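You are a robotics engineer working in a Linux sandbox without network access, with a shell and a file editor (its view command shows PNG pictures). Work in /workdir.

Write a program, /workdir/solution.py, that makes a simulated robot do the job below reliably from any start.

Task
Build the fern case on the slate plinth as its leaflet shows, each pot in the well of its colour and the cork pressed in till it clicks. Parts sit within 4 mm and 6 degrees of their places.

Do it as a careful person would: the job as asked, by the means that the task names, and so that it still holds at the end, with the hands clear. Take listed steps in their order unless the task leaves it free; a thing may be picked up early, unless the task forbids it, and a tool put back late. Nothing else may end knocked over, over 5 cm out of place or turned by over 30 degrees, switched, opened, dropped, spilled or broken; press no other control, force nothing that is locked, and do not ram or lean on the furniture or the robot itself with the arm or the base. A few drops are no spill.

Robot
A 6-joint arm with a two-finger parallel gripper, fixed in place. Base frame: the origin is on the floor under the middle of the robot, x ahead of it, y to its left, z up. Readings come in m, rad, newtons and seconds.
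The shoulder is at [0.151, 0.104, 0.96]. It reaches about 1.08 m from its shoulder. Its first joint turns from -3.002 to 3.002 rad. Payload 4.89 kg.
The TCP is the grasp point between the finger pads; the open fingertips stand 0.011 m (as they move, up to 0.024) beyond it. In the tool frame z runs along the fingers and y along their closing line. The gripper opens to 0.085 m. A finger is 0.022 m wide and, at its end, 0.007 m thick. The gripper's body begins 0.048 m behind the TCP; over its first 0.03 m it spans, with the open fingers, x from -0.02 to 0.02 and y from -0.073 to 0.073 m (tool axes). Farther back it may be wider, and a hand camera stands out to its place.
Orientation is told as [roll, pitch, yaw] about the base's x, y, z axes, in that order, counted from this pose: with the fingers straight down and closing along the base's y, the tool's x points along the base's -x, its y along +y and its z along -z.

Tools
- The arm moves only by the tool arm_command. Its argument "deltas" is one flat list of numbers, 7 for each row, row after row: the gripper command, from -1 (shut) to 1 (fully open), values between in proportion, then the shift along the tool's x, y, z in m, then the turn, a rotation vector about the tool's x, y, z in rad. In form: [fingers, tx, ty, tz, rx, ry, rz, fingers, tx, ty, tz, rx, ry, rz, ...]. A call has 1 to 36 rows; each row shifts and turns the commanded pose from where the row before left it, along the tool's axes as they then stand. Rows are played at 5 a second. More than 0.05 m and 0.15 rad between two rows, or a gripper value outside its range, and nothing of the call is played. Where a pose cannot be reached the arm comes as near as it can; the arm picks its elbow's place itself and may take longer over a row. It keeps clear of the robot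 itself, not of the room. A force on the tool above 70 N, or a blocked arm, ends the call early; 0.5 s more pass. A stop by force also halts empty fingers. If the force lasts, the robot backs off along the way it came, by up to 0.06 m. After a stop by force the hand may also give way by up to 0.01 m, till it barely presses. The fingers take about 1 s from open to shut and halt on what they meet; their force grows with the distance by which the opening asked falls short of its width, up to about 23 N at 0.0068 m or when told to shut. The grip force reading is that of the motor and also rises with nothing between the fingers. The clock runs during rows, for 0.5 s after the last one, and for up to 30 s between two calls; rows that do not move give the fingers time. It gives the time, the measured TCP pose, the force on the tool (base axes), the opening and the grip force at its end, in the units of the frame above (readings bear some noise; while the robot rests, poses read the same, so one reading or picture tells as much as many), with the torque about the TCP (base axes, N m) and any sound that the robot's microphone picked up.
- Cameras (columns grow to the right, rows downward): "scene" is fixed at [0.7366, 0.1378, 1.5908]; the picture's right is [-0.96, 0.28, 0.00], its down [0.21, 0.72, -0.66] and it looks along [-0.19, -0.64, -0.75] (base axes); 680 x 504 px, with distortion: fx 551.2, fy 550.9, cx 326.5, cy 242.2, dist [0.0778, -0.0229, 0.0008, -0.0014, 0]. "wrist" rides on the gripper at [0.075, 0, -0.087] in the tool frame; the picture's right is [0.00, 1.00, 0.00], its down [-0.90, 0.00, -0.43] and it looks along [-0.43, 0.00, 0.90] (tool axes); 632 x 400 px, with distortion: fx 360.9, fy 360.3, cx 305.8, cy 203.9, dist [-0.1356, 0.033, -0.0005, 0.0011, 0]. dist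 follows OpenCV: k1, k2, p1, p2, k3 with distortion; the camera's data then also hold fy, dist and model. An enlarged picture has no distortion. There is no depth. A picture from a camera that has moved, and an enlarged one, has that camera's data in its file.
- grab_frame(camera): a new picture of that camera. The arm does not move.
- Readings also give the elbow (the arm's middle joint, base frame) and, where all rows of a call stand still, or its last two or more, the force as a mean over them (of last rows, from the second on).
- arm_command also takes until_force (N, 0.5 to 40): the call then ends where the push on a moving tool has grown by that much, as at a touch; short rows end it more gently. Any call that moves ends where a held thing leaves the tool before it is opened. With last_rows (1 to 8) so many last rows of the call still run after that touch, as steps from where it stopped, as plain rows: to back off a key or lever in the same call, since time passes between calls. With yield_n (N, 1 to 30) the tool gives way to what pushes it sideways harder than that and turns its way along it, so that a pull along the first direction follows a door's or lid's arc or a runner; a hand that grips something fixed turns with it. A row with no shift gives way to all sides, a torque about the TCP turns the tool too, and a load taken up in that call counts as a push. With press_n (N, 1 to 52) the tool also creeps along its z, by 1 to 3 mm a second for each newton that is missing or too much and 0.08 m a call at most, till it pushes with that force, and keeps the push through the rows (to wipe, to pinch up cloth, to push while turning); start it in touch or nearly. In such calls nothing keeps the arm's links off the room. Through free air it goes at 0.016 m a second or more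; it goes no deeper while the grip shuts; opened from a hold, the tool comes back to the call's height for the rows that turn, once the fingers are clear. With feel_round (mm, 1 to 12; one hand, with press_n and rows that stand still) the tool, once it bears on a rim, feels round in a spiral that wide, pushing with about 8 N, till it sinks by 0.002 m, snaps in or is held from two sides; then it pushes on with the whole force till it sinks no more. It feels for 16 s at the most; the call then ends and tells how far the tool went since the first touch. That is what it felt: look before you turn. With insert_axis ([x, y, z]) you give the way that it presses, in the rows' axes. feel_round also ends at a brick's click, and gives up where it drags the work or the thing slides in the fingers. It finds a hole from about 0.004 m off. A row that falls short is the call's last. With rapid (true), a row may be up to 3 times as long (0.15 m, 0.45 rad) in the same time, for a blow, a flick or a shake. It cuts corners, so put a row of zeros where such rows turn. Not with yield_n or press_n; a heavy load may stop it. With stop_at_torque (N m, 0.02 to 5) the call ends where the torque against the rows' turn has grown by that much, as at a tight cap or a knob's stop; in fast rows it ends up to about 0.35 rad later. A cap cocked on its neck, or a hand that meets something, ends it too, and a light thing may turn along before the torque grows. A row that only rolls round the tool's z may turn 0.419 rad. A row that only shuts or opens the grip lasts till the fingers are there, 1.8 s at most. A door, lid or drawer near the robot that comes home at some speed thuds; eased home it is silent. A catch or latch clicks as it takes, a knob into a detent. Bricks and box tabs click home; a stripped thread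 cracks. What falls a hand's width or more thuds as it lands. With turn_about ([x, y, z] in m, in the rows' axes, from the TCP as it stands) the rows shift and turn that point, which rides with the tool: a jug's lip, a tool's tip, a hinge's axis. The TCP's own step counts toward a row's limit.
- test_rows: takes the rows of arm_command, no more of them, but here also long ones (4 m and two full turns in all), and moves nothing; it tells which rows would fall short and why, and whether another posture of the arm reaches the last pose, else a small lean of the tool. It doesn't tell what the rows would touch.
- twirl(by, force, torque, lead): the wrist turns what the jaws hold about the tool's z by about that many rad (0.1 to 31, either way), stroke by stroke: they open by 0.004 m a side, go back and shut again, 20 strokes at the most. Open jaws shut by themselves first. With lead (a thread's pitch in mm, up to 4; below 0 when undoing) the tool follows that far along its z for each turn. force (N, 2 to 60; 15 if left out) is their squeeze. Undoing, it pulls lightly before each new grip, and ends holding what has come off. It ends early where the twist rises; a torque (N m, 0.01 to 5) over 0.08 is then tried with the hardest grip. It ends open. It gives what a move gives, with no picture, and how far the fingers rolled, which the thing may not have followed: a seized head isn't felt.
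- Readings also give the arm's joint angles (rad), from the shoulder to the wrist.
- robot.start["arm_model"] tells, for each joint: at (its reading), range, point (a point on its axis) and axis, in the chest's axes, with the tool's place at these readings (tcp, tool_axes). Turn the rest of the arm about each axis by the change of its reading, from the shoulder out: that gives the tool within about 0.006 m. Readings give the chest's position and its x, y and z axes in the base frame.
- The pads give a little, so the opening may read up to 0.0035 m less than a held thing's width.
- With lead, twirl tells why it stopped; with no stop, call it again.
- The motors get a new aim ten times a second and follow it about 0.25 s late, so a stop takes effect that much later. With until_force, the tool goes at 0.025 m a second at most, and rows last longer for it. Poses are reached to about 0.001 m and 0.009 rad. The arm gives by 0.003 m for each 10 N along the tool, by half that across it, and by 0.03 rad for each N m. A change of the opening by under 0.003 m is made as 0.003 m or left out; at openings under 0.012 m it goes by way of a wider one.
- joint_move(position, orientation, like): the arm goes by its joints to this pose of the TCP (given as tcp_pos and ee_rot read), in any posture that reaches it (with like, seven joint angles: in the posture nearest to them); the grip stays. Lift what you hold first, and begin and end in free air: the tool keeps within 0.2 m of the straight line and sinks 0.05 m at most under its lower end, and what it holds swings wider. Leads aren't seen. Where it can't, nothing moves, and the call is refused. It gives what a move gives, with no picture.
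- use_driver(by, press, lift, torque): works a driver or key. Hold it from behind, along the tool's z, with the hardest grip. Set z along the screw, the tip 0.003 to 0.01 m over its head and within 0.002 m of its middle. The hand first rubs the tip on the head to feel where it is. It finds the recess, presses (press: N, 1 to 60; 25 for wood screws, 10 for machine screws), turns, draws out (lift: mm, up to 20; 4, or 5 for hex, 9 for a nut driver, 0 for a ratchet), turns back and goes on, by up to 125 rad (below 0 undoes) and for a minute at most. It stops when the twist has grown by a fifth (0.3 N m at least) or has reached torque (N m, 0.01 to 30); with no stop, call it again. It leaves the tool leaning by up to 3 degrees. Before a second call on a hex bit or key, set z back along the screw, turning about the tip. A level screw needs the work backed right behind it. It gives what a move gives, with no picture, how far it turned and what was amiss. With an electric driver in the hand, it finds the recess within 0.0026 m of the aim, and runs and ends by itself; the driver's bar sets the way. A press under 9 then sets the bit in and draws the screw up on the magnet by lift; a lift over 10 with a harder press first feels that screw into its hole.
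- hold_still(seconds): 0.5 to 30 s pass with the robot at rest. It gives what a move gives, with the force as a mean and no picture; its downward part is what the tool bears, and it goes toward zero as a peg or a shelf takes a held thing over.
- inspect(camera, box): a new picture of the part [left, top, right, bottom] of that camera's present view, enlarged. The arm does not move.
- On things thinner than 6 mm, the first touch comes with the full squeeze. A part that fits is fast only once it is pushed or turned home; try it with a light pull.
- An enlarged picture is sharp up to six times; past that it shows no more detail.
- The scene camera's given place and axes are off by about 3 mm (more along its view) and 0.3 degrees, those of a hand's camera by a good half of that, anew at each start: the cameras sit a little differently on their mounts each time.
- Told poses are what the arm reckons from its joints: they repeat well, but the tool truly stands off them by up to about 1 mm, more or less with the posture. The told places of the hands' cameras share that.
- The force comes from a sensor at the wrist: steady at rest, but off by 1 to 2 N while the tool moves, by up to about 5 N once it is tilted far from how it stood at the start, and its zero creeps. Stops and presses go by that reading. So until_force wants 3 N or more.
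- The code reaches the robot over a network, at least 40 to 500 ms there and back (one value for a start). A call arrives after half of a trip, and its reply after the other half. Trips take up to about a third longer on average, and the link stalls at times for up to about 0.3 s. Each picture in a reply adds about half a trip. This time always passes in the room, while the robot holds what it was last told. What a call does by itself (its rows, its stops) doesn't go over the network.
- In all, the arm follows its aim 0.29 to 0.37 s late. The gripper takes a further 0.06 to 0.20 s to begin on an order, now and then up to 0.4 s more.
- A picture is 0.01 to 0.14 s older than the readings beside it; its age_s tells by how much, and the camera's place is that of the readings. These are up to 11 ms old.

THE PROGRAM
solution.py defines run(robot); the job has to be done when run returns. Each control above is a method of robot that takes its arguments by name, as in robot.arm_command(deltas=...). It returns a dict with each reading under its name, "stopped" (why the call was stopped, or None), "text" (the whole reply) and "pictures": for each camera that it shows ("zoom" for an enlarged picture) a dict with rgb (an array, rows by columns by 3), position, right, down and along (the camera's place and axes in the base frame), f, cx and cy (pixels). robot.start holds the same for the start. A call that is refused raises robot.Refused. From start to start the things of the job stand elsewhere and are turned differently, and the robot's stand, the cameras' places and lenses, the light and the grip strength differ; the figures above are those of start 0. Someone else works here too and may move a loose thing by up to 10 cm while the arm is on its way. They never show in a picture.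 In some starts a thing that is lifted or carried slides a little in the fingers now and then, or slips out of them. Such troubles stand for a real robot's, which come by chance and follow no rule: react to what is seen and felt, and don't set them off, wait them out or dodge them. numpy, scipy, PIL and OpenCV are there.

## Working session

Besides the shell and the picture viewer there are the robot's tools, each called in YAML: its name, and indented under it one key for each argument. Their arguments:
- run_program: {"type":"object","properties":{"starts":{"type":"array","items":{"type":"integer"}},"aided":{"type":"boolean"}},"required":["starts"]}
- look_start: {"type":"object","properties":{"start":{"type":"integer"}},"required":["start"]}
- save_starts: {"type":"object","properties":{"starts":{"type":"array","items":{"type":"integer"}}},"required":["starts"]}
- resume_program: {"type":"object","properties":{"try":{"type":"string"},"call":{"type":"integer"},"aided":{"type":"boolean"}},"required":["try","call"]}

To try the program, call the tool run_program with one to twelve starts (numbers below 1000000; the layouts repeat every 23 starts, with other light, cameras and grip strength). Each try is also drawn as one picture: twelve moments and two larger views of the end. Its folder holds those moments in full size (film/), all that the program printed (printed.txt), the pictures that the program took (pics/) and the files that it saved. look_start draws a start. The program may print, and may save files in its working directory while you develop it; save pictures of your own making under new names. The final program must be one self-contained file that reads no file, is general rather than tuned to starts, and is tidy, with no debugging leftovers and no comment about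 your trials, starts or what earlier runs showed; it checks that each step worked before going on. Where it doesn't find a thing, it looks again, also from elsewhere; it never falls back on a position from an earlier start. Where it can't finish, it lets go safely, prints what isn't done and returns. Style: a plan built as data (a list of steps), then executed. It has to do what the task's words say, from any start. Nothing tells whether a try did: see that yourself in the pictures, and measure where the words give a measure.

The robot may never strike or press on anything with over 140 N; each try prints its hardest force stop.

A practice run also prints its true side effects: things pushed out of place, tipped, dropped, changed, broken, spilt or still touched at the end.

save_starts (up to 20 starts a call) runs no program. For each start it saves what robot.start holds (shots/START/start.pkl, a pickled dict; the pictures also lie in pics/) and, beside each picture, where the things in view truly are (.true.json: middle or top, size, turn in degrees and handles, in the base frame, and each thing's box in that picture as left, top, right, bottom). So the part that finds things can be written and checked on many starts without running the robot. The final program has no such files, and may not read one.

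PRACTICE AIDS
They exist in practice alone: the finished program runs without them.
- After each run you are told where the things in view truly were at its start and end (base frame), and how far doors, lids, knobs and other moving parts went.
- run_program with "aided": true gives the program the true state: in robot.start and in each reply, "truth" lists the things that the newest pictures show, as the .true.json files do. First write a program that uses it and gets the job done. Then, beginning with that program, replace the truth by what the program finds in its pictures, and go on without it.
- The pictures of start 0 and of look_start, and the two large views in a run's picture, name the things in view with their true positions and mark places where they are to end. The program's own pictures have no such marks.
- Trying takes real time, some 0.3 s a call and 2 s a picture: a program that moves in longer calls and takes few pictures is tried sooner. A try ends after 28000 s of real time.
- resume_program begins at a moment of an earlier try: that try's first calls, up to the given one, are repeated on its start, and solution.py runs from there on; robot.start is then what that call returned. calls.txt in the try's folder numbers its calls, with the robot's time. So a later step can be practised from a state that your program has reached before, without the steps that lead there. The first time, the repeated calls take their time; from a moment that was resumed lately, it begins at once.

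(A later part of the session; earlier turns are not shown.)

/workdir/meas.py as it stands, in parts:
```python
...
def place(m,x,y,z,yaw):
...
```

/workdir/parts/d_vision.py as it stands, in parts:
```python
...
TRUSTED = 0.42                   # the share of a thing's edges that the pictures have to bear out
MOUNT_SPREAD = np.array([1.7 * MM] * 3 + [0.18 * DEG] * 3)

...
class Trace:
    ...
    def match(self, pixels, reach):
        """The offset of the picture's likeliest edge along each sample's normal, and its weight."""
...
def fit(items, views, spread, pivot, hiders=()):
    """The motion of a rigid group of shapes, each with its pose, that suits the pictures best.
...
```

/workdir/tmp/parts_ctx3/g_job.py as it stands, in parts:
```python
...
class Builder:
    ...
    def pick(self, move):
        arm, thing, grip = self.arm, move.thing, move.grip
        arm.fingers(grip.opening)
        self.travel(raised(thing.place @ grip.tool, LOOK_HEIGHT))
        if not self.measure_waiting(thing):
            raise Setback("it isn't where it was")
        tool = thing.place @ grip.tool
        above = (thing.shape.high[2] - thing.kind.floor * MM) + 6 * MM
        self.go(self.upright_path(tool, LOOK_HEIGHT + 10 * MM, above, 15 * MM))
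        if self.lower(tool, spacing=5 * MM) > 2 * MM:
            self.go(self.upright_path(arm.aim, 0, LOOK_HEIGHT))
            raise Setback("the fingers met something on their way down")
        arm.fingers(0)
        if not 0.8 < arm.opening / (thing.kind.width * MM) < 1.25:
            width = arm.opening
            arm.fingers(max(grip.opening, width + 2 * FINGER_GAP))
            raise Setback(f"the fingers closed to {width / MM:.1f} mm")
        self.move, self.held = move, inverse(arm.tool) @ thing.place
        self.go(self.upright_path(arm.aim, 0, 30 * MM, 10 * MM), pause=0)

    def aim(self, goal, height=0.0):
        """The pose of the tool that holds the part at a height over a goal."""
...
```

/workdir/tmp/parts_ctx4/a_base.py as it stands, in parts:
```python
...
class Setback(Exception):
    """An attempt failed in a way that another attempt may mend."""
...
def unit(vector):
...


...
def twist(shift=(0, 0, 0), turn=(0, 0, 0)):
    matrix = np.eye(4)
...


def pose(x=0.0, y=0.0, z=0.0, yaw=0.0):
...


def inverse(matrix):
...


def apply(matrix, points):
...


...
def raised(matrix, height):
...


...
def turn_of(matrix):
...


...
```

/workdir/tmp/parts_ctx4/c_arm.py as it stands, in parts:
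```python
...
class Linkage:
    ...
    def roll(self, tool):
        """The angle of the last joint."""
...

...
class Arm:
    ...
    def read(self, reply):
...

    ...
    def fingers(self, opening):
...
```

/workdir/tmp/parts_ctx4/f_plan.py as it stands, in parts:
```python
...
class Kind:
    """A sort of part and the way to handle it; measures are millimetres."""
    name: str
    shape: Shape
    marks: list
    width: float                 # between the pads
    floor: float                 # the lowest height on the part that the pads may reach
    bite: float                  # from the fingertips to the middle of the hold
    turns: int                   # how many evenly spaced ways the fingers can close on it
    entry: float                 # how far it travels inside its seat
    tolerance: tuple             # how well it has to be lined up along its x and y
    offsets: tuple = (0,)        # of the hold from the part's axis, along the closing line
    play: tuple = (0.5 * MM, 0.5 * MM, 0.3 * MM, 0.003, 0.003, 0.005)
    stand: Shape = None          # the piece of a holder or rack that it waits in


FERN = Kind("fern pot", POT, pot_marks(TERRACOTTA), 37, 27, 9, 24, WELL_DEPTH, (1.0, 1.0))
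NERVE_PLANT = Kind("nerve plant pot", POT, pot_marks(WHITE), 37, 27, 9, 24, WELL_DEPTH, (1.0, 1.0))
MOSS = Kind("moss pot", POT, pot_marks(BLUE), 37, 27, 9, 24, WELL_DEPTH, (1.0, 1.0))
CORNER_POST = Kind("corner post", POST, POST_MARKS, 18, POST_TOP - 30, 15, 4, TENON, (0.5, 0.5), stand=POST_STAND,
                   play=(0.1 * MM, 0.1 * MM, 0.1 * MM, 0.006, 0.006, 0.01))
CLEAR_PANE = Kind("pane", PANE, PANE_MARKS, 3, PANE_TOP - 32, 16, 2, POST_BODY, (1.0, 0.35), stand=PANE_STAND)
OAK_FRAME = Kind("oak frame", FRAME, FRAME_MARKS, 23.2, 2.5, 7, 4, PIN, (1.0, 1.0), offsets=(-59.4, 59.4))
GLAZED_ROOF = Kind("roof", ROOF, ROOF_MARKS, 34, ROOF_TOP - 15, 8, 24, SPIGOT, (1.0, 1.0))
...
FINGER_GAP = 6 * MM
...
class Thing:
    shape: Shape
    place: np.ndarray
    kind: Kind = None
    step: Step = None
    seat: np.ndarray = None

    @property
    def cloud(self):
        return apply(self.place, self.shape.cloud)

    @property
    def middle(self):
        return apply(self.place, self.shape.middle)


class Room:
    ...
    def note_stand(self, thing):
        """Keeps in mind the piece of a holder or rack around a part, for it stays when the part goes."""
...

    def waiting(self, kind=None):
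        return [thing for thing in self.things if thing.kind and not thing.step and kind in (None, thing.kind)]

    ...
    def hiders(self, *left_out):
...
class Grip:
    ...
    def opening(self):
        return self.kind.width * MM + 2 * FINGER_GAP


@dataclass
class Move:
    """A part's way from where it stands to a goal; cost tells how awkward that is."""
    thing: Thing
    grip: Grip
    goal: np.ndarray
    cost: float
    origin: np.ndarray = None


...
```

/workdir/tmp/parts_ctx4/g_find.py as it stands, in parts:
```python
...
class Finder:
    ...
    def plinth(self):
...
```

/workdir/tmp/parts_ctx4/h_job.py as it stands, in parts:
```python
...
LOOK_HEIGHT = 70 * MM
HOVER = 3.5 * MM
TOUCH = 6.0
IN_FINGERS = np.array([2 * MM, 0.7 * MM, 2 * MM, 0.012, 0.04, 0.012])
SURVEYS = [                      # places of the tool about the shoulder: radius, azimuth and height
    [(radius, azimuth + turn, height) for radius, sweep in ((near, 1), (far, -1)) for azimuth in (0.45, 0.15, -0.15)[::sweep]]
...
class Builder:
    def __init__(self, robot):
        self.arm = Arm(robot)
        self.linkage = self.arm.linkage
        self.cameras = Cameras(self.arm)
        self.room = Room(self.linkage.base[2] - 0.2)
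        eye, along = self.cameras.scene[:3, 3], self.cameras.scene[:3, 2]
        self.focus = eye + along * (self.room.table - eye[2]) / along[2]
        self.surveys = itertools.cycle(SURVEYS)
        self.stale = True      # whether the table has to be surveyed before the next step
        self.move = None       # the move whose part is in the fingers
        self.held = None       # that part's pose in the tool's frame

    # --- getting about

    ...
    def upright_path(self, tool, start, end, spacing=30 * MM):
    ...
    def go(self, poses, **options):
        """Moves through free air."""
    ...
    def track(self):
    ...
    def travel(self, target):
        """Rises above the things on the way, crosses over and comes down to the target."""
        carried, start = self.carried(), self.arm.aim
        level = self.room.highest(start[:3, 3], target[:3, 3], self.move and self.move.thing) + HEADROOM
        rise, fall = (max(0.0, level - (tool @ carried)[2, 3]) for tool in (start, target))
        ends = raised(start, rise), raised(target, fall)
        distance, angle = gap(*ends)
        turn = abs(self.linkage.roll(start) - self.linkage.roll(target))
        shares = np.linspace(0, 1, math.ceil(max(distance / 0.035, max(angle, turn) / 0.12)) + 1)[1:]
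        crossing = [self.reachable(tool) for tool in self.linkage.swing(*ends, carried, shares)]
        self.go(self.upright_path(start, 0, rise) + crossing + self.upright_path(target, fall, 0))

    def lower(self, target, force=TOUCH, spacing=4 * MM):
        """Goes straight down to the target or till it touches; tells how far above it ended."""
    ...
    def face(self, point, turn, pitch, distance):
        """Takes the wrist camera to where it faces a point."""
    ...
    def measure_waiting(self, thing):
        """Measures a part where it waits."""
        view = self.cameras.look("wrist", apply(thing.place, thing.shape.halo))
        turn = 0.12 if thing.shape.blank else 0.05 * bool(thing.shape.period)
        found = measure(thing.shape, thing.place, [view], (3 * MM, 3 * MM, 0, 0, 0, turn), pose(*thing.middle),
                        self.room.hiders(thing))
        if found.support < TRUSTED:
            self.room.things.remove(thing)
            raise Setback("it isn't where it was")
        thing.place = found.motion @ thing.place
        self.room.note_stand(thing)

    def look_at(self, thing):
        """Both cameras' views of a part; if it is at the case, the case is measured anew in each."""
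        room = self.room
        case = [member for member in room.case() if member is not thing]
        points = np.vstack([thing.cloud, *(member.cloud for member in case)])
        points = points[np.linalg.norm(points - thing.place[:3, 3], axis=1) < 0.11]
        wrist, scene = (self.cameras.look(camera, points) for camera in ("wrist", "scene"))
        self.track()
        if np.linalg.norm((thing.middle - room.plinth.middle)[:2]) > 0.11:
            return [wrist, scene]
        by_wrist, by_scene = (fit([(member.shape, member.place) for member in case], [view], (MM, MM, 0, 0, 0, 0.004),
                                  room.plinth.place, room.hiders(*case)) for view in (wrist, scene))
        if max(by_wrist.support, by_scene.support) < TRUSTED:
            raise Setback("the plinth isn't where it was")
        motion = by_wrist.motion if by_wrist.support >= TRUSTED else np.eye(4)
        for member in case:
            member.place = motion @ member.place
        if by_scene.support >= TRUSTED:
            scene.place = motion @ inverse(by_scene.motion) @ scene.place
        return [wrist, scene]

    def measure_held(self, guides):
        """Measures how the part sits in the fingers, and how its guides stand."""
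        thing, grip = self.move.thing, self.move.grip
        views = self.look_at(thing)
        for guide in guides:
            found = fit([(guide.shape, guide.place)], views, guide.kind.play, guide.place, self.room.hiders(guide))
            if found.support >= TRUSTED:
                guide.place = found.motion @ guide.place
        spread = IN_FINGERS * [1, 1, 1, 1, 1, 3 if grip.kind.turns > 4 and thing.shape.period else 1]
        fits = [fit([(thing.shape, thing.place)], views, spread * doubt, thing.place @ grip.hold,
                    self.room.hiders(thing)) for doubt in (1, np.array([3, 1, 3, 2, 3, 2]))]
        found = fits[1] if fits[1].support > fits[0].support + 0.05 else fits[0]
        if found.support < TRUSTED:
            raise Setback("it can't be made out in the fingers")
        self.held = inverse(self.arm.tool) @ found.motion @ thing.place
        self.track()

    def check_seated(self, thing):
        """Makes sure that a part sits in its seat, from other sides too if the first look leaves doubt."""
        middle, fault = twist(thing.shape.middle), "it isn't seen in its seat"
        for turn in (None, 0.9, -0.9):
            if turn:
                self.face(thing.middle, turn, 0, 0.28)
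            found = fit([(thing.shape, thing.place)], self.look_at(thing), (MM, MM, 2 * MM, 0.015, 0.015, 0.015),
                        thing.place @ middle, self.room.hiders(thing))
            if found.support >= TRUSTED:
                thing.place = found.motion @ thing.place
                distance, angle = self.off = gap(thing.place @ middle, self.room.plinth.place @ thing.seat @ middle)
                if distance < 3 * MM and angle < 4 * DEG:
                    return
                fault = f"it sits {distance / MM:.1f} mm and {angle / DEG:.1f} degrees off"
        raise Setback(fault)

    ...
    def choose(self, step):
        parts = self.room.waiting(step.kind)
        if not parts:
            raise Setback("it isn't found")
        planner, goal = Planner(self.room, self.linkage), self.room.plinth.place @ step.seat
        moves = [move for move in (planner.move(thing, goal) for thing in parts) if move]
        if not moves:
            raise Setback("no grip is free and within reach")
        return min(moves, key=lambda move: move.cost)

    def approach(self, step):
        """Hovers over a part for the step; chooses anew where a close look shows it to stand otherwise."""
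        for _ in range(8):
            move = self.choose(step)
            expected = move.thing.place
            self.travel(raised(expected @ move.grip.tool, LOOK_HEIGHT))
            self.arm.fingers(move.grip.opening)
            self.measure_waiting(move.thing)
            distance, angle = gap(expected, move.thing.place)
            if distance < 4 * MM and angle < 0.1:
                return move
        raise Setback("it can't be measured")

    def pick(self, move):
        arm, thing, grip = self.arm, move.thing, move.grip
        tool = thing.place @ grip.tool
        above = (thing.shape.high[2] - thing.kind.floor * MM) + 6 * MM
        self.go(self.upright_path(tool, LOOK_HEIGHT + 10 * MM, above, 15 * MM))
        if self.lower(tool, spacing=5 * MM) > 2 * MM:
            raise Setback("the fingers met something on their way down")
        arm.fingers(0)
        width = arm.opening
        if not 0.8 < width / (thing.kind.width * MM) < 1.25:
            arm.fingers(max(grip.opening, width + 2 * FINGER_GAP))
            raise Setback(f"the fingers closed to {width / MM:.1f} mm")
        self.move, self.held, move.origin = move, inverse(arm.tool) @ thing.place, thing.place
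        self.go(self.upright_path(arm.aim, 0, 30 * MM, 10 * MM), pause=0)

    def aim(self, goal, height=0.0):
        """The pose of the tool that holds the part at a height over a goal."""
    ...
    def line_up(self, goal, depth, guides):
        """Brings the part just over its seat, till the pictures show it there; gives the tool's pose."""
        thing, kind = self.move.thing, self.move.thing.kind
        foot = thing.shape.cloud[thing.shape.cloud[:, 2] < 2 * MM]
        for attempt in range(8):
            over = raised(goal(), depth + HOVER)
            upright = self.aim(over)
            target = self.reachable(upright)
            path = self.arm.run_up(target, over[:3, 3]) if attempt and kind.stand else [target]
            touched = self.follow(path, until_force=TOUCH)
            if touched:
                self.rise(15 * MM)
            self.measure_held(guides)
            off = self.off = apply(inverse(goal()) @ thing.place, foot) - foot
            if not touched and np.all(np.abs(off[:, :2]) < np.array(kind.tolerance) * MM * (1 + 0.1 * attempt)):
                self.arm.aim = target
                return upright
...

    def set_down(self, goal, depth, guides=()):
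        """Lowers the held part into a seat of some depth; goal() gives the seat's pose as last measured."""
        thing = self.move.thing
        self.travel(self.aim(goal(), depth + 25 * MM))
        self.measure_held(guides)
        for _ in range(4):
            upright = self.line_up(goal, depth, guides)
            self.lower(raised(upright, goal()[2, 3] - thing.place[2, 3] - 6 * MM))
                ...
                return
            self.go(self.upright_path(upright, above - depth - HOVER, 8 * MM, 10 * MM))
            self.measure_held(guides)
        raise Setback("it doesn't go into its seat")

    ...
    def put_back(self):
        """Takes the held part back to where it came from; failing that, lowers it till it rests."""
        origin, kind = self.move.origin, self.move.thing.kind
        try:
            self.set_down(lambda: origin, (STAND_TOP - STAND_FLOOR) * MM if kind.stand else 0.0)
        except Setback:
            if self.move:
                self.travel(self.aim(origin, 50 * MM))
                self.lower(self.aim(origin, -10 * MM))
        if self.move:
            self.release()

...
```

View /workdir/tmp/f.png

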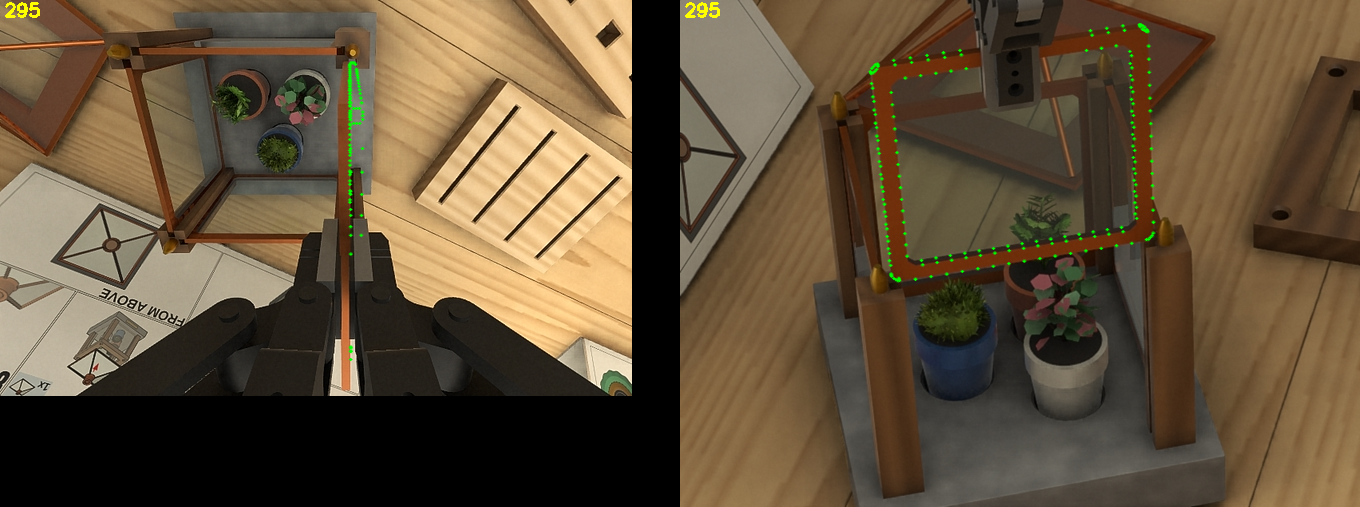

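```bash
cd /workdir; cp tmp/parts_ctx4/d_vision.py parts/d_vision.py; cat > tmp/st.py <<'E'
import re,glob,sys,numpy as np
np.set_printoptions(precision=2,suppress=True,linewidth=150)
allk={}
for d in sorted(glob.glob(f'runs/{sys.argv[1]}_*')):
    k=None; per={}
    for l in open(d+'/log.txt'):
        m=re.match(r'> carry_out (.*)',l)
        if m: k=m[1].split()[-1]
        m=re.match(r'  = measure_held grip \((.*?)\)',l)
        if m:
            v=[float(x) for x in m[1].replace('|','').split()]; per.setdefault(k,[]).append(v); allk.setdefault(k,[]).append(v)
    print(d[5:],*['%s y%.1f rx%.1f rz%.1f;'%(k,*np.median(v,0)[[1,3,5]]) for k,v in per.items()])
for k,v in allk.items():
    v=np.array(v); print(k,len(v),'mean',v.mean(0),'sd',v.std(0),'max',np.abs(v).max(0))
E
python3 tmp/st.py 015
```

```text
015_start69 pot y-1.0 rx0.1 rz-0.1; post y-0.9 rx-0.0 rz-0.2; pane y2.1 rx0.1 rz0.2; frame y-1.0 rx-0.2 rz0.2; roof y-0.9 rx-0.1 rz0.4; cork y-0.9 rx0.1 rz0.2;
015_start70 pot y0.2 rx-0.2 rz-0.1; post y0.2 rx-0.1 rz0.1; pane y0.2 rx0.1 rz0.3; frame y0.1 rx-0.1 rz0.1; roof y0.3 rx0.2 rz-0.1; cork y0.3 rx-0.1 rz-0.1;
015_start72 pot y-0.5 rx-0.1 rz0.1; post y-0.3 rx0.0 rz-0.1; pane y-0.5 rx-0.0 rz-0.1; frame y-0.6 rx-0.1 rz-0.1; roof y-0.5 rx0.0 rz0.3; cork y-0.6 rx-1.1 rz0.2;
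015_start73 pot y0.4 rx0.0 rz0.0; post y0.4 rx-0.1 rz-0.0; pane y0.3 rx-0.1 rz0.0; frame y1.2 rx0.0 rz-0.2; roof y0.5 rx0.0 rz-0.2; cork y0.4 rx-0.1 rz0.1;
015_start74 pot y-1.2 rx-0.1 rz-0.1; post y-1.0 rx-0.1 rz-0.0; pane y-1.1 rx-0.1 rz0.0; frame y-1.3 rx-0.5 rz-0.2; roof y-1.1 rx-0.1 rz0.3; cork y-1.2 rx-0.4 rz-0.1;
015_start75 pot y-0.7 rx-0.1 rz-0.3; post y-0.6 rx0.0 rz0.0; pane y-0.6 rx0.0 rz-0.2; frame y-0.8 rx0.0 rz-0.0; roof y-0.7 rx0.1 rz0.1; cork y-0.6 rx-0.6 rz0.2;
015_start76 pot y-0.5 rx-0.0 rz0.1; post y-0.3 rx-0.2 rz-0.1; pane y-0.5 rx0.0 rz-0.2; frame y-0.7 rx-0.2 rz-0.1; roof y-0.6 rx-0.1 rz-0.4; cork y-0.5 rx-0.5 rz-0.1;
015_start94 pot y1.0 rx-0.3 rz-0.0; post y1.1 rx-0.2 rz-0.3; pane y1.1 rx-0.0 rz-0.1; frame y0.9 rx0.1 rz0.0; roof y1.1 rx0.0 rz-0.1; cork y1.1 rx0.0 rz0.3;
pot 48 mean [-0.09 -0.28  0.02 -0.1  -0.06 -0.03] sd [0.35 0.7  0.82 0.21 0.19 0.17] max [0.96 1.26 3.03 0.54 0.84 0.4 ]
post 92 mean [-0.53 -0.24  0.8  -0.05 -0.08 -0.08] sd [0.55 0.65 1.03 0.12 0.31 0.23] max [2.21 1.29 3.13 0.37 0.94 0.79]
pane 155 mean [-0.78  0.29 -0.69  0.05  0.02  0.05] sd [1.61 1.1  3.61 0.24 0.51 0.22] max [ 5.84  2.36 22.83  2.59  2.45  0.62]
frame 17 mean [-0.05 -0.23 -0.55 -0.13  0.02 -0.04] sd [0.29 0.85 0.45 0.18 0.29 0.13] max [0.51 1.3  1.93 0.52 0.57 0.22]
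roof 18 mean [ 0.   -0.3  -0.25  0.01  0.15  0.05] sd [0.34 0.71 1.61 0.09 0.25 0.28] max [0.59 1.16 4.8  0.23 0.57 0.41]
cork 19 mean [ 0.12 -0.36 -0.28 -0.36 -0.57  0.08] sd [0.44 0.72 0.54 0.38 0.38 0.15] max [1.01 1.21 1.25 1.27 1.38 0.28]
```

```bash
cd /workdir; python3 - <<'E'
def sub(p,pairs):
    s=open(p).read()
    for a,b in pairs:
        assert s.count(a)==1,(p,a,s.count(a))
        s=s.replace(a,b)
    open(p,'w').write(s)

sub('parts/f_plan.py',[
('''POST_BODY, (1.0, 0.35), stand=PANE_STAND)''','''POST_BODY, (1.8, 0.35), stand=PANE_STAND)'''),
('''    seat: np.ndarray = None

    @property
    def cloud''','''    seat: np.ndarray = None
    home: np.ndarray = None      # where it waited before it was picked up

    @property
    def cloud'''),
('''    def waiting(self, kind=None):''','''    def at_case(self, thing):
        return np.abs(apply(inverse(self.plinth.place), thing.middle)[:2]).max() < 85 * MM

    def waiting(self, kind=None):'''),
('''        return self.kind.width * MM + 2 * FINGER_GAP
''','''        return self.kind.width * MM + 2 * FINGER_GAP

    def squared(self, held, middle):
        """A part's pose in the tool's frame, put flat between pads that meet at y = middle."""
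        hold = inverse(self.tool) @ self.hold
        off = inverse(hold) @ held @ self.hold
        turn = turn_of(off) * [0, 1, self.kind.is_round]
        return hold @ twist((off[0, 3], middle, off[2, 3]), turn) @ inverse(self.hold)
'''),
('''    stand: Shape = None          # the piece of a holder or rack that it waits in
''','''    stand: Shape = None          # the piece of a holder or rack that it waits in

    @property
    def is_round(self):
        return self.turns > 4

    @property
    def is_thin(self):
        return self.width < 6
'''),
('''    cost: float
    origin: np.ndarray = None
''','''    cost: float
'''),
])

sub('parts/h_job.py',[
('''IN_FINGERS = np.array([2 * MM, 0.7 * MM, 2 * MM, 0.012, 0.04, 0.012])
''','''CLEARLY_BETTER = 0.06            # the gain in support that it takes to prefer a less likely fit
SNUG = np.array([0.5 * MM, 0.4 * MM, 0.5 * MM, 0.006, 0.008, 0.006])
LOOSE = np.array([2 * MM, 0.4 * MM, 2 * MM, 0.008, 0.04, 0.008])
SLID = np.array([6 * MM, 0.4 * MM, 7 * MM, 0.016, 0.12, 0.016])
'''),
('''        self.held = None       # that part's pose in the tool's frame
''','''        self.held = None       # that part's pose in the tool's frame
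        self.middles = []      # where along the closing line the cameras have seen the pads meet
'''),
('''        self.go(self.upright_path(start, 0, rise) + crossing + self.upright_path(target, fall, 0))
''','''        self.go(self.upright_path(start, 0, rise) + crossing)
        if fall > 0:
            self.go(self.upright_path(target, fall, 0), until_force=TOUCH)
'''),
('''        if found.support < TRUSTED:
            self.room.things.remove(thing)
''','''        if found.support < TRUSTED_CLOSE_UP:
            self.room.things.remove(thing)
'''),
('''        if np.linalg.norm((thing.middle - room.plinth.middle)[:2]) > 0.11:
''','''        if not room.at_case(thing):
'''),
('''    def measure_held(self, guides):
        """Measures how the part sits in the fingers, and how its guides stand."""
''','''    def measure_held(self, guides, spread):
        """Measures how the part sits in the fingers, and how its guides stand."""
'''),
('''        spread = IN_FINGERS * [1, 1, 1, 1, 1, 3 if grip.kind.turns > 4 and thing.shape.period else 1]
        fits = [fit([(thing.shape, thing.place)], views, spread * doubt, thing.place @ grip.hold,
                    self.room.hiders(thing)) for doubt in (1, np.array([3, 1, 3, 2, 3, 2]))]
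        found = fits[1] if fits[1].support > fits[0].support + 0.05 else fits[0]
        if found.support < TRUSTED:
            raise Setback("it can't be made out in the fingers")
        self.held = inverse(self.arm.tool) @ found.motion @ thing.place
        self.track()
''','''        place = self.arm.tool @ grip.squared(self.held, np.median(self.middles or [0]))
        freedom = [1, 1 if self.middles else 3, 1, 1, 1, 4 if grip.kind.is_round and thing.shape.period else 1]
        likely, slid = (fit([(thing.shape, place)], views, doubt * freedom, place @ grip.hold, self.room.hiders(thing))
                        for doubt in (spread, SLID))
        found = slid if slid.support > likely.support + CLEARLY_BETTER else likely
        if found.support < TRUSTED:
            raise Setback("it can't be made out in the fingers")
        self.held = inverse(self.arm.tool) @ found.motion @ place
        self.middles.append((self.held @ grip.hold)[1, 3])
        self.track()
'''),
('''            found = fit([(thing.shape, thing.place)], self.look_at(thing), (MM, MM, 2 * MM, 0.015, 0.015, 0.015),
                        thing.place @ middle, self.room.hiders(thing))
            if found.support >= TRUSTED:
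                thing.place = found.motion @ thing.place
                distance, angle = self.off = gap(thing.place @ middle, self.room.plinth.place @ thing.seat @ middle)
''','''            views = self.look_at(thing)
            ideal = self.room.plinth.place @ thing.seat
            seated, other = (fit([(thing.shape, ideal)], views, spread, ideal @ middle, self.room.hiders(thing))
                             for spread in ((0.7 * MM, 0.7 * MM, 0.2 * MM, 0.006, 0.006, 0.01),
                                            (2 * MM, 2 * MM, 5 * MM, 0.04, 0.04, 0.03)))
            found = other if other.support > seated.support + CLEARLY_BETTER else seated
            if found.support >= TRUSTED:
                thing.place = found.motion @ ideal
                distance, angle = self.off = gap(thing.place @ middle, ideal @ middle)
'''),
('''        parts = self.room.waiting(step.kind)
        if not parts:
''','''        parts = self.room.waiting(step.kind)
        parts = [thing for thing in parts if self.room.at_case(thing)] or parts
        if not parts:
'''),
('''        """Hovers over a part for the step; chooses anew where a close look shows it to stand otherwise."""
        for _ in range(8):
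            move = self.choose(step)
            expected = move.thing.place
            self.travel(raised(expected @ move.grip.tool, LOOK_HEIGHT))
            self.arm.fingers(move.grip.opening)
            self.measure_waiting(move.thing)
            distance, angle = gap(expected, move.thing.place)
            if distance < 4 * MM and angle < 0.1:
                return move
        raise Setback("it can't be measured")

    def pick(self, move):
        arm, thing, grip = self.arm, move.thing, move.grip
        tool = thing.place @ grip.tool
        above = (thing.shape.high[2] - thing.kind.floor * MM) + 6 * MM
        self.go(self.upright_path(tool, LOOK_HEIGHT + 10 * MM, above, 15 * MM))
        if self.lower(tool, spacing=5 * MM) > 2 * MM:
''','''        """Comes down over a part for the step; chooses anew where a close look shows it to stand otherwise."""
        for _ in range(8):
            move = self.choose(step)
            thing, grip = move.thing, move.grip
            self.travel(raised(thing.place @ grip.tool, LOOK_HEIGHT))
            self.arm.fingers(grip.opening)
            if self.measure_waiting(thing):
                above = thing.shape.high[2] - thing.kind.floor * MM + 8 * MM
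                self.go(self.upright_path(thing.place @ grip.tool, LOOK_HEIGHT + 10 * MM, above, 15 * MM),
                        until_force=TOUCH)
                if self.measure_waiting(thing):
                    return move
        raise Setback("it can't be measured")

    def pick(self, move):
        arm, thing, grip = self.arm, move.thing, move.grip
        if self.lower(thing.place @ grip.tool, spacing=5 * MM) > 2 * MM:
'''),
('''        """Measures a part where it waits."""
''','''        """Measures a part where it waits; tells whether that is about where it was thought to be."""
'''),
('''        thing.place = found.motion @ thing.place
        self.room.note_stand(thing)
''','''        distance, angle = gap(thing.place, found.motion @ thing.place)
        thing.place = found.motion @ thing.place
        self.room.note_stand(thing)
        return distance < 4 * MM and angle < 0.1
'''),
('''        self.move, self.held, move.origin = move, inverse(arm.tool) @ thing.place, thing.place
''','''        self.move, self.held = move, inverse(arm.tool) @ thing.place
        if not self.room.at_case(thing):
            thing.home = thing.place
'''),
('''            self.measure_held(guides)
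            off = self.off''','''            self.measure_held(guides, LOOSE if touched else SNUG)
            off = self.off'''),
('''    def set_down(self, goal, depth, guides=()):
        """Lowers the held part into a seat of some depth; goal() gives the seat's pose as last measured."""
        thing = self.move.thing
        self.travel(self.aim(goal(), depth + 25 * MM))
        self.measure_held(guides)
        for _ in range(4):
            upright''','''    def present(self, place, guides):
        """Measures the part at a pose; a thin one is turned so far that the scene camera sees its face."""
        ray = unit(place[:3, 3] - self.cameras.scene[:3, 3])
        tools = [self.aim(place @ pose(yaw=turn)) for turn in (0, 0.5, -0.5, 1, -1)]
        shown = [tool for tool in tools if abs(tool[:3, 1] @ ray) > 0.3 and abs(self.linkage.roll(tool)) < ROLL_LIMIT]
        if self.move.thing.kind.is_thin and shown and shown[0] is not tools[0]:
            self.travel(raised(shown[0], 15 * MM))
            self.measure_held(guides, LOOSE)
            self.travel(self.aim(place))
        else:
            self.travel(tools[0])
            self.measure_held(guides, LOOSE)

    def set_down(self, goal, depth, guides=()):
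        """Lowers the held part into a seat of some depth; goal() gives the seat's pose as last measured."""
        thing = self.move.thing
        for _ in range(4):
            self.present(raised(goal(), depth + 25 * MM), guides)
            upright'''),
('''            self.go(self.upright_path(upright, above - depth - HOVER, 8 * MM, 10 * MM))
            self.measure_held(guides)
''','''            self.go(self.upright_path(upright, above - depth - HOVER, 8 * MM, 10 * MM))
'''),
('''        origin, kind = self.move.origin, self.move.thing.kind
        try:
            self.set_down(lambda: origin, (STAND_TOP - STAND_FLOOR) * MM if kind.stand else 0.0)
        except Setback:
            if self.move:
                self.travel(self.aim(origin, 50 * MM))
                self.lower(self.aim(origin, -10 * MM))
''','''        home, kind = self.move.thing.home, self.move.thing.kind
        try:
            self.set_down(lambda: home, (STAND_TOP - STAND_FLOOR) * MM if kind.stand else 0.0)
        except Setback:
            if self.move:
                self.travel(self.aim(home, 50 * MM))
                self.lower(self.aim(home, -10 * MM))
'''),
])
sub('parts/d_vision.py',[('''MOUNT_SPREAD =''','''TRUSTED_CLOSE_UP = 0.5
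MOUNT_SPREAD =''')])
E
grep -h "measure_waiting" runs/015_*/log.txt | grep fit | awk '{k=$3; s=$(NF-2); if(!(k in m)||s<m[k])m[k]=s; n[k]++} END{for(k in m)print k,m[k],n[k]}'; grep -h "measure_waiting POT" runs/015_*/log.txt | awk '{print $(NF-2)}' | sort | head -5
```

```text
ROOF 0.68 10
FRAME 0.61 8
POST.blank 0.20 210
POT 0.56 24
CORK 0.67 9
PANE 0.52 38
0.56
0.58
0.58
0.58
0.61
```

```bash
cd /workdir; cat > sub.py <<'E'
def sub(p,pairs):
    s=open(p).read()
    for a,b in pairs:
        assert s.count(a)==1,(p,a,s.count(a))
        s=s.replace(a,b)
    open(p,'w').write(s)
E
python3 - <<'E'
from sub import sub
sub('parts/d_vision.py',[('TRUSTED_CLOSE_UP = 0.5\n','')])
sub('parts/h_job.py',[('TRUSTED_CLOSE_UP','TRUSTED'),
('''        tools = [self.aim(place @ pose(yaw=turn)) for turn in (0, 0.5, -0.5, 1, -1)]
        shown = [tool for tool in tools if abs(tool[:3, 1] @ ray) > 0.3 and abs(self.linkage.roll(tool)) < ROLL_LIMIT]
        if self.move.thing.kind.is_thin and shown and shown[0] is not tools[0]:
            self.travel(raised(shown[0], 15 * MM))
            self.measure_held(guides, LOOSE)
            self.travel(self.aim(place))
        else:
            self.travel(tools[0])
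            self.measure_held(guides, LOOSE)
''','''
        def shows(turn):
            tool = self.aim(place @ pose(yaw=turn))
            return abs(tool[:3, 1] @ ray) > 0.3 and abs(self.linkage.roll(tool)) < ROLL_LIMIT

        turn = next(filter(shows, (0, 0.5, -0.5, 1, -1)), 0) if self.move.thing.kind.is_thin else 0
        self.travel(self.aim(place @ pose(yaw=turn)))
        self.measure_held(guides, LOOSE)
        if turn:
            self.travel(self.aim(place))
''')])
E
python3 -c "exec(open('/workdir/dv.py').read())"
```

```text
(no output)
```

run_program:
  starts: [1,4,69,70,77,78,79,80]

```text
start 1: the program ran to its end; ended at 584 s after 354 calls; force stops 0; side effects: none; picture: runs/016_start1/film.png
truly, at the start (base frame, m): slate plinth middle [0.639, -0.291, 0.755], turned 63.0 degrees; fern pot middle [0.772, -0.365, 0.778], turned 139.0 degrees; nerve plant pot middle [0.357, -0.51, 0.778], turned -74.0 degrees; moss pot middle [0.329, -0.604, 0.769], turned -177.0 degrees; corner post middle [0.834, -0.059, 0.819], turned -49.0 degrees; corner post middle [0.796, -0.092, 0.819], turned -139.0 degrees; corner post middle [0.758, -0.125, 0.819], turned -139.0 degrees; corner post middle [0.721, -0.158, 0.819], turned 131.0 degrees; clear pane middle [0.92, -0.171, 0.803], turned -53.0 degrees; clear pane middle [0.885, -0.198, 0.803], turned -53.0 degrees; clear pane middle [0.85, -0.225, 0.803], turned -53.0 degrees; clear pane middle [0.815, -0.252, 0.803], turned -53.0 degrees; oak frame middle [0.441, -0.423, 0.748], turned 128.0 degrees; glazed roof middle [0.615, -0.567, 0.78], turned -68.0 degrees; vent cork middle [0.481, -0.707, 0.753], turned -71.0 degrees
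truly, at the end (base frame, m): slate plinth middle [0.639, -0.291, 0.755], turned 63.0 degrees; fern pot middle [0.61, -0.302, 0.799], turned 127.0 degrees; nerve plant pot middle [0.631, -0.259, 0.799], turned -101.0 degrees; moss pot middle [0.662, -0.301, 0.79], turned -84.0 degrees; corner post middle [0.559, -0.317, 0.824], turned -27.0 degrees; corner post middle [0.72, -0.264, 0.824], turned 153.0 degrees; corner post middle [0.614, -0.21, 0.824], turned -117.0 degrees; corner post middle [0.665, -0.371, 0.824], turned 63.0 degrees; clear pane middle [0.668, -0.237, 0.826], turned -27.0 degrees; clear pane middle [0.693, -0.317, 0.826], turned -117.0 degrees; clear pane middle [0.612, -0.344, 0.826], turned -27.0 degrees; clear pane middle [0.587, -0.264, 0.826], turned -117.0 degrees; oak frame middle [0.64, -0.291, 0.89], turned 153.0 degrees; glazed roof middle [0.64, -0.291, 0.93], turned -27.0 degrees; vent cork middle [0.64, -0.291, 0.973], turned -13.0 degrees; post holder middle [0.777, -0.108, 0.753], turned -139.0 degrees
The fern case is built.

start 4: the program ran to its end; ended at 688 s after 378 calls; force stops 0; side effects: none; picture: runs/016_start4/film.png
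truly, at the start (base frame, m): slate plinth middle [0.494, -0.384, 0.755], turned -40.0 degrees; fern pot middle [0.229, -0.679, 0.778], turned 128.0 degrees; nerve plant pot middle [0.147, -0.637, 0.778], turned 152.0 degrees; moss pot middle [0.598, -0.541, 0.769], turned -4.0 degrees; corner post middle [0.705, -0.151, 0.819], turned -45.0 degrees; corner post middle [0.67, -0.186, 0.819], turned -135.0 degrees; corner post middle [0.635, -0.222, 0.819], turned -135.0 degrees; corner post middle [0.6, -0.257, 0.819], turned 135.0 degrees; clear pane middle [0.878, -0.308, 0.803], turned -62.0 degrees; clear pane middle [0.84, -0.329, 0.803], turned -62.0 degrees; clear pane middle [0.801, -0.35, 0.803], turned -62.0 degrees; clear pane middle [0.762, -0.371, 0.803], turned -62.0 degrees; oak frame middle [0.365, -0.556, 0.748], turned -107.0 degrees; glazed roof middle [0.433, -0.899, 0.78], turned 22.0 degrees; vent cork middle [0.518, -0.683, 0.753], turned -82.0 degrees
truly, at the end (base frame, m): slate plinth middle [0.494, -0.384, 0.755], turned -40.0 degrees; fern pot middle [0.488, -0.352, 0.799], turned 163.0 degrees; nerve plant pot middle [0.528, -0.385, 0.799], turned -173.0 degrees; moss pot middle [0.478, -0.403, 0.79], turned -74.0 degrees; corner post middle [0.487, -0.299, 0.824], turned -131.0 degrees; corner post middle [0.579, -0.377, 0.824], turned 140.0 degrees; corner post middle [0.41, -0.391, 0.824], turned -41.0 degrees; corner post middle [0.501, -0.469, 0.824], turned 50.0 degrees; clear pane middle [0.539, -0.423, 0.826], turned -131.0 degrees; clear pane middle [0.455, -0.43, 0.826], turned -41.0 degrees; clear pane middle [0.449, -0.345, 0.826], turned -131.0 degrees; clear pane middle [0.533, -0.339, 0.826], turned -40.0 degrees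; oak frame middle [0.494, -0.384, 0.89], turned -41.0 degrees; glazed roof middle [0.493, -0.384, 0.93], turned 49.0 degrees; vent cork middle [0.493, -0.384, 0.973], turned -48.0 degrees; post holder middle [0.653, -0.204, 0.753], turned -135.0 degrees
The fern case is built.

start 69: the program ran to its end; ended at 863 s after 417 calls; force stops 0; side effects: none; picture: runs/016_start69/film.png
truly, at the start (base frame, m): slate plinth middle [0.641, -0.497, 0.755], turned 73.0 degrees; fern pot middle [0.314, -0.705, 0.778], turned -166.0 degrees; nerve plant pot middle [0.223, -0.572, 0.778], turned 168.0 degrees; moss pot middle [0.384, -0.801, 0.769], turned 151.0 degrees; corner post middle [0.704, -0.194, 0.819], turned -58.0 degrees; corner post middle [0.662, -0.22, 0.819], turned -148.0 degrees; corner post middle [0.619, -0.247, 0.819], turned -148.0 degrees; corner post middle [0.577, -0.273, 0.819], turned 122.0 degrees; clear pane middle [0.835, -0.252, 0.803], turned -49.0 degrees; clear pane middle [0.802, -0.281, 0.803], turned -49.0 degrees; clear pane middle [0.769, -0.311, 0.803], turned -49.0 degrees; clear pane middle [0.736, -0.34, 0.803], turned -49.0 degrees; oak frame middle [0.385, -0.539, 0.748], turned -136.0 degrees; glazed roof middle [0.516, -0.716, 0.78], turned -150.0 degrees; vent cork middle [0.352, -0.875, 0.753], turned -35.0 degrees; post holder middle [0.641, -0.233, 0.753], turned -148.0 degrees
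truly, at the end (base frame, m): slate plinth middle [0.641, -0.497, 0.755], turned 73.0 degrees; fern pot middle [0.613, -0.515, 0.799], turned -139.0 degrees; nerve plant pot middle [0.628, -0.467, 0.799], turned 166.0 degrees; moss pot middle [0.664, -0.505, 0.79], turned -146.0 degrees; corner post middle [0.566, -0.537, 0.824], turned -17.0 degrees; corner post middle [0.717, -0.458, 0.824], turned 163.0 degrees; corner post middle [0.602, -0.422, 0.824], turned -107.0 degrees; corner post middle [0.68, -0.573, 0.824], turned 73.0 degrees; clear pane middle [0.66, -0.441, 0.826], turned -18.0 degrees; clear pane middle [0.698, -0.515, 0.826], turned -108.0 degrees; clear pane middle [0.623, -0.555, 0.826], turned -17.0 degrees; clear pane middle [0.584, -0.479, 0.826], turned -108.0 degrees; oak frame middle [0.641, -0.498, 0.89], turned -107.0 degrees; glazed roof middle [0.641, -0.498, 0.93], turned -108.0 degrees; vent cork middle [0.641, -0.498, 0.973], turned 60.0 degrees; fern case leaflet middle [0.835, -0.695, 0.873], turned -137.0 degrees
front pane: it slipped out of the fingers
The fern case is built.

start 70: the program ran to its end; ended at 728 s after 384 calls; force stops 0; side effects: none; picture: runs/016_start70/film.png
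truly, at the start (base frame, m): slate plinth middle [0.639, -0.291, 0.755], turned 63.0 degrees; fern pot middle [0.772, -0.365, 0.778], turned 139.0 degrees; nerve plant pot middle [0.357, -0.51, 0.778], turned -74.0 degrees; moss pot middle [0.329, -0.604, 0.769], turned -177.0 degrees; corner post middle [0.834, -0.059, 0.819], turned -49.0 degrees; corner post middle [0.796, -0.092, 0.819], turned -139.0 degrees; corner post middle [0.758, -0.125, 0.819], turned -139.0 degrees; corner post middle [0.721, -0.158, 0.819], turned 131.0 degrees; clear pane middle [0.92, -0.171, 0.803], turned -53.0 degrees; clear pane middle [0.885, -0.198, 0.803], turned -53.0 degrees; clear pane middle [0.85, -0.225, 0.803], turned -53.0 degrees; clear pane middle [0.815, -0.252, 0.803], turned -53.0 degrees; oak frame middle [0.441, -0.423, 0.748], turned 128.0 degrees; glazed roof middle [0.615, -0.567, 0.78], turned -68.0 degrees; vent cork middle [0.481, -0.707, 0.753], turned -71.0 degrees
truly, at the end (base frame, m): slate plinth middle [0.639, -0.291, 0.755], turned 63.0 degrees; fern pot middle [0.61, -0.303, 0.799], turned 127.0 degrees; nerve plant pot middle [0.632, -0.258, 0.799], turned -101.0 degrees; moss pot middle [0.661, -0.302, 0.79], turned 126.0 degrees; corner post middle [0.559, -0.316, 0.824], turned -27.0 degrees; corner post middle [0.72, -0.264, 0.824], turned 153.0 degrees; corner post middle [0.613, -0.209, 0.824], turned -117.0 degrees; corner post middle [0.665, -0.371, 0.824], turned 63.0 degrees; clear pane middle [0.667, -0.237, 0.826], turned -27.0 degrees; clear pane middle [0.693, -0.317, 0.826], turned -117.0 degrees; clear pane middle [0.612, -0.344, 0.826], turned -27.0 degrees; clear pane middle [0.586, -0.263, 0.826], turned -117.0 degrees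; oak frame middle [0.64, -0.291, 0.89], turned 153.0 degrees; glazed roof middle [0.64, -0.29, 0.93], turned -27.0 degrees; vent cork middle [0.64, -0.29, 0.973], turned -22.0 degrees; post holder middle [0.777, -0.108, 0.753], turned -139.0 degrees
The fern case is built.

start 77: the program ran to its end; ended at 744 s after 446 calls; force stops 0; side effects: none; picture: runs/016_start77/film.png
truly, at the start (base frame, m): slate plinth middle [0.725, -0.372, 0.755], turned 129.0 degrees; fern pot middle [0.395, -0.562, 0.778], turned -146.0 degrees; nerve plant pot middle [0.529, -0.22, 0.778], turned 160.0 degrees; moss pot middle [0.407, -0.639, 0.769], turned -123.0 degrees; corner post middle [0.751, -0.09, 0.819], turned -45.0 degrees; corner post middle [0.715, -0.126, 0.819], turned -135.0 degrees; corner post middle [0.68, -0.161, 0.819], turned -135.0 degrees; corner post middle [0.645, -0.196, 0.819], turned 135.0 degrees; clear pane middle [0.919, -0.147, 0.803], turned -60.0 degrees; clear pane middle [0.881, -0.169, 0.803], turned -60.0 degrees; clear pane middle [0.843, -0.192, 0.803], turned -60.0 degrees; clear pane middle [0.805, -0.214, 0.803], turned -60.0 degrees; oak frame middle [0.428, -0.386, 0.748], turned -136.0 degrees; glazed roof middle [0.549, -0.557, 0.78], turned -134.0 degrees; vent cork middle [0.589, -0.717, 0.753], turned 157.0 degrees; post holder middle [0.698, -0.143, 0.753], turned -135.0 degrees
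truly, at the end (base frame, m): slate plinth middle [0.725, -0.372, 0.755], turned 129.0 degrees; fern pot middle [0.724, -0.405, 0.799], turned -108.0 degrees; nerve plant pot middle [0.693, -0.366, 0.799], turned 168.0 degrees; moss pot middle [0.745, -0.356, 0.79], turned -9.0 degrees; corner post middle [0.734, -0.288, 0.824], turned -141.0 degrees; corner post middle [0.81, -0.381, 0.824], turned 129.0 degrees; corner post middle [0.64, -0.363, 0.824], turned -51.0 degrees; corner post middle [0.716, -0.456, 0.824], turned 39.0 degrees; clear pane middle [0.687, -0.326, 0.826], turned 38.0 degrees; clear pane middle [0.772, -0.335, 0.826], turned -51.0 degrees; clear pane middle [0.762, -0.419, 0.826], turned 39.0 degrees; clear pane middle [0.679, -0.41, 0.826], turned -52.0 degrees; oak frame middle [0.725, -0.372, 0.89], turned -141.0 degrees; glazed roof middle [0.725, -0.373, 0.93], turned -141.0 degrees; vent cork middle [0.725, -0.373, 0.973], turned 149.0 degrees; fern case leaflet middle [0.943, -0.494, 0.873], turned -128.0 degrees
left pane: the arm was stopped in row 2: the force on the tool changed by as much as was asked; the commanded pose now lies on the row's line, as far along as the tool got
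oak frame: it slipped out of the fingers
The fern case is built.

start 78: the program ran to its end; ended at 706 s after 378 calls; force stops 0; side effects: none; picture: runs/016_start78/film.png
truly, at the start (base frame, m): slate plinth middle [0.624, -0.423, 0.755], turned -137.0 degrees; fern pot middle [0.619, -0.78, 0.778], turned -100.0 degrees; nerve plant pot middle [0.258, -0.562, 0.778], turned 177.0 degrees; moss pot middle [0.438, -0.759, 0.769], turned -37.0 degrees; corner post middle [0.674, -0.126, 0.819], turned -42.0 degrees; corner post middle [0.641, -0.163, 0.819], turned -132.0 degrees; corner post middle [0.607, -0.2, 0.819], turned -132.0 degrees; corner post middle [0.574, -0.238, 0.819], turned 138.0 degrees; clear pane middle [0.875, -0.248, 0.803], turned -55.0 degrees; clear pane middle [0.839, -0.273, 0.803], turned -55.0 degrees; clear pane middle [0.803, -0.298, 0.803], turned -55.0 degrees; clear pane middle [0.767, -0.323, 0.803], turned -55.0 degrees; oak frame middle [0.397, -0.494, 0.748], turned -136.0 degrees; glazed roof middle [0.501, -0.644, 0.78], turned -142.0 degrees; vent cork middle [0.203, -0.585, 0.753], turned -139.0 degrees; post holder middle [0.624, -0.182, 0.753], turned -132.0 degrees
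truly, at the end (base frame, m): slate plinth middle [0.624, -0.423, 0.755], turned -137.0 degrees; fern pot middle [0.656, -0.421, 0.799], turned -82.0 degrees; nerve plant pot middle [0.62, -0.456, 0.799], turned 134.0 degrees; moss pot middle [0.607, -0.405, 0.79], turned -13.0 degrees; corner post middle [0.626, -0.338, 0.824], turned -137.0 degrees; corner post middle [0.54, -0.42, 0.824], turned -47.0 degrees; corner post middle [0.709, -0.425, 0.824], turned 134.0 degrees; corner post middle [0.622, -0.507, 0.824], turned 43.0 degrees; clear pane middle [0.581, -0.464, 0.826], turned -47.0 degrees; clear pane middle [0.583, -0.379, 0.826], turned -136.0 degrees; clear pane middle [0.667, -0.382, 0.826], turned -47.0 degrees; clear pane middle [0.665, -0.466, 0.826], turned -137.0 degrees; oak frame middle [0.624, -0.423, 0.89], turned -136.0 degrees; glazed roof middle [0.624, -0.423, 0.93], turned -136.0 degrees; vent cork middle [0.624, -0.423, 0.973], turned -171.0 degrees; fern case leaflet middle [0.902, -0.533, 0.873], turned -137.0 degrees
The fern case is built.

start 79: the program ran to its end; ended at 680 s after 378 calls; force stops 0; side effects: none; picture: runs/016_start79/film.png
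truly, at the start (base frame, m): slate plinth middle [0.596, -0.469, 0.755], turned -163.0 degrees; fern pot middle [0.203, -0.554, 0.778], turned 76.0 degrees; nerve plant pot middle [0.479, -0.299, 0.778], turned -164.0 degrees; moss pot middle [0.389, -0.748, 0.769], turned -150.0 degrees; corner post middle [0.704, -0.105, 0.819], turned -39.0 degrees; corner post middle [0.672, -0.144, 0.819], turned -129.0 degrees; corner post middle [0.641, -0.183, 0.819], turned -129.0 degrees; corner post middle [0.61, -0.222, 0.819], turned 141.0 degrees; clear pane middle [0.797, -0.205, 0.803], turned -40.0 degrees; clear pane middle [0.769, -0.238, 0.803], turned -40.0 degrees; clear pane middle [0.741, -0.272, 0.803], turned -40.0 degrees; clear pane middle [0.712, -0.306, 0.803], turned -40.0 degrees; oak frame middle [0.357, -0.531, 0.748], turned -133.0 degrees; glazed roof middle [0.48, -0.655, 0.78], turned -123.0 degrees; vent cork middle [0.259, -0.701, 0.753], turned -119.0 degrees
truly, at the end (base frame, m): slate plinth middle [0.596, -0.469, 0.755], turned -163.0 degrees; fern pot middle [0.627, -0.482, 0.799], turned 108.0 degrees; nerve plant pot middle [0.578, -0.496, 0.799], turned -122.0 degrees; moss pot middle [0.589, -0.445, 0.79], turned -150.0 degrees; corner post middle [0.637, -0.395, 0.824], turned -163.0 degrees; corner post middle [0.671, -0.51, 0.824], turned 107.0 degrees; corner post middle [0.522, -0.429, 0.824], turned -74.0 degrees; corner post middle [0.556, -0.544, 0.824], turned 17.0 degrees; clear pane middle [0.538, -0.487, 0.826], turned -74.0 degrees; clear pane middle [0.579, -0.411, 0.826], turned 17.0 degrees; clear pane middle [0.654, -0.452, 0.826], turned -74.0 degrees; clear pane middle [0.613, -0.527, 0.826], turned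 17.0 degrees; oak frame middle [0.596, -0.469, 0.89], turned -164.0 degrees; glazed roof middle [0.596, -0.469, 0.93], turned -73.0 degrees; vent cork middle [0.596, -0.469, 0.973], turned -29.0 degrees; fern case leaflet middle [0.725, -0.715, 0.873], turned -135.0 degrees
The fern case is built.

start 80: the program ran to its end; ended at 748 s after 365 calls; force stops 0; side effects: none; picture: runs/016_start80/film.png
truly, at the start (base frame, m): slate plinth middle [0.712, -0.447, 0.755], turned 41.0 degrees; fern pot middle [0.45, -0.762, 0.778], turned 82.0 degrees; nerve plant pot middle [0.587, -0.287, 0.778], turned -136.0 degrees; moss pot middle [0.298, -0.653, 0.769], turned 83.0 degrees; corner post middle [0.771, -0.096, 0.819], turned -62.0 degrees; corner post middle [0.727, -0.12, 0.819], turned -152.0 degrees; corner post middle [0.683, -0.144, 0.819], turned -152.0 degrees; corner post middle [0.639, -0.168, 0.819], turned 118.0 degrees; clear pane middle [0.929, -0.205, 0.803], turned -43.0 degrees; clear pane middle [0.899, -0.237, 0.803], turned -43.0 degrees; clear pane middle [0.869, -0.269, 0.803], turned -43.0 degrees; clear pane middle [0.839, -0.301, 0.803], turned -43.0 degrees; oak frame middle [0.427, -0.406, 0.748], turned -130.0 degrees; glazed roof middle [0.532, -0.609, 0.78], turned -174.0 degrees; vent cork middle [0.611, -0.346, 0.753], turned 35.0 degrees; post holder middle [0.705, -0.132, 0.753], turned -152.0 degrees
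truly, at the end (base frame, m): slate plinth middle [0.712, -0.447, 0.755], turned 41.0 degrees; fern pot middle [0.68, -0.447, 0.799], turned 107.0 degrees; nerve plant pot middle [0.717, -0.415, 0.799], turned -64.0 degrees; moss pot middle [0.729, -0.466, 0.79], turned 34.0 degrees; corner post middle [0.627, -0.442, 0.824], turned -49.0 degrees; corner post middle [0.797, -0.453, 0.824], turned 131.0 degrees; corner post middle [0.718, -0.363, 0.824], turned -139.0 degrees; corner post middle [0.707, -0.532, 0.824], turned 41.0 degrees; clear pane middle [0.758, -0.409, 0.826], turned -49.0 degrees; clear pane middle [0.752, -0.493, 0.826], turned 41.0 degrees; clear pane middle [0.667, -0.487, 0.826], turned -49.0 degrees; clear pane middle [0.672, -0.403, 0.826], turned 41.0 degrees; oak frame middle [0.712, -0.448, 0.89], turned -139.0 degrees; glazed roof middle [0.712, -0.448, 0.93], turned -138.0 degrees; vent cork middle [0.712, -0.448, 0.973], turned 15.0 degrees; fern case leaflet middle [0.891, -0.604, 0.873], turned -132.0 degrees
The fern case is built.
```

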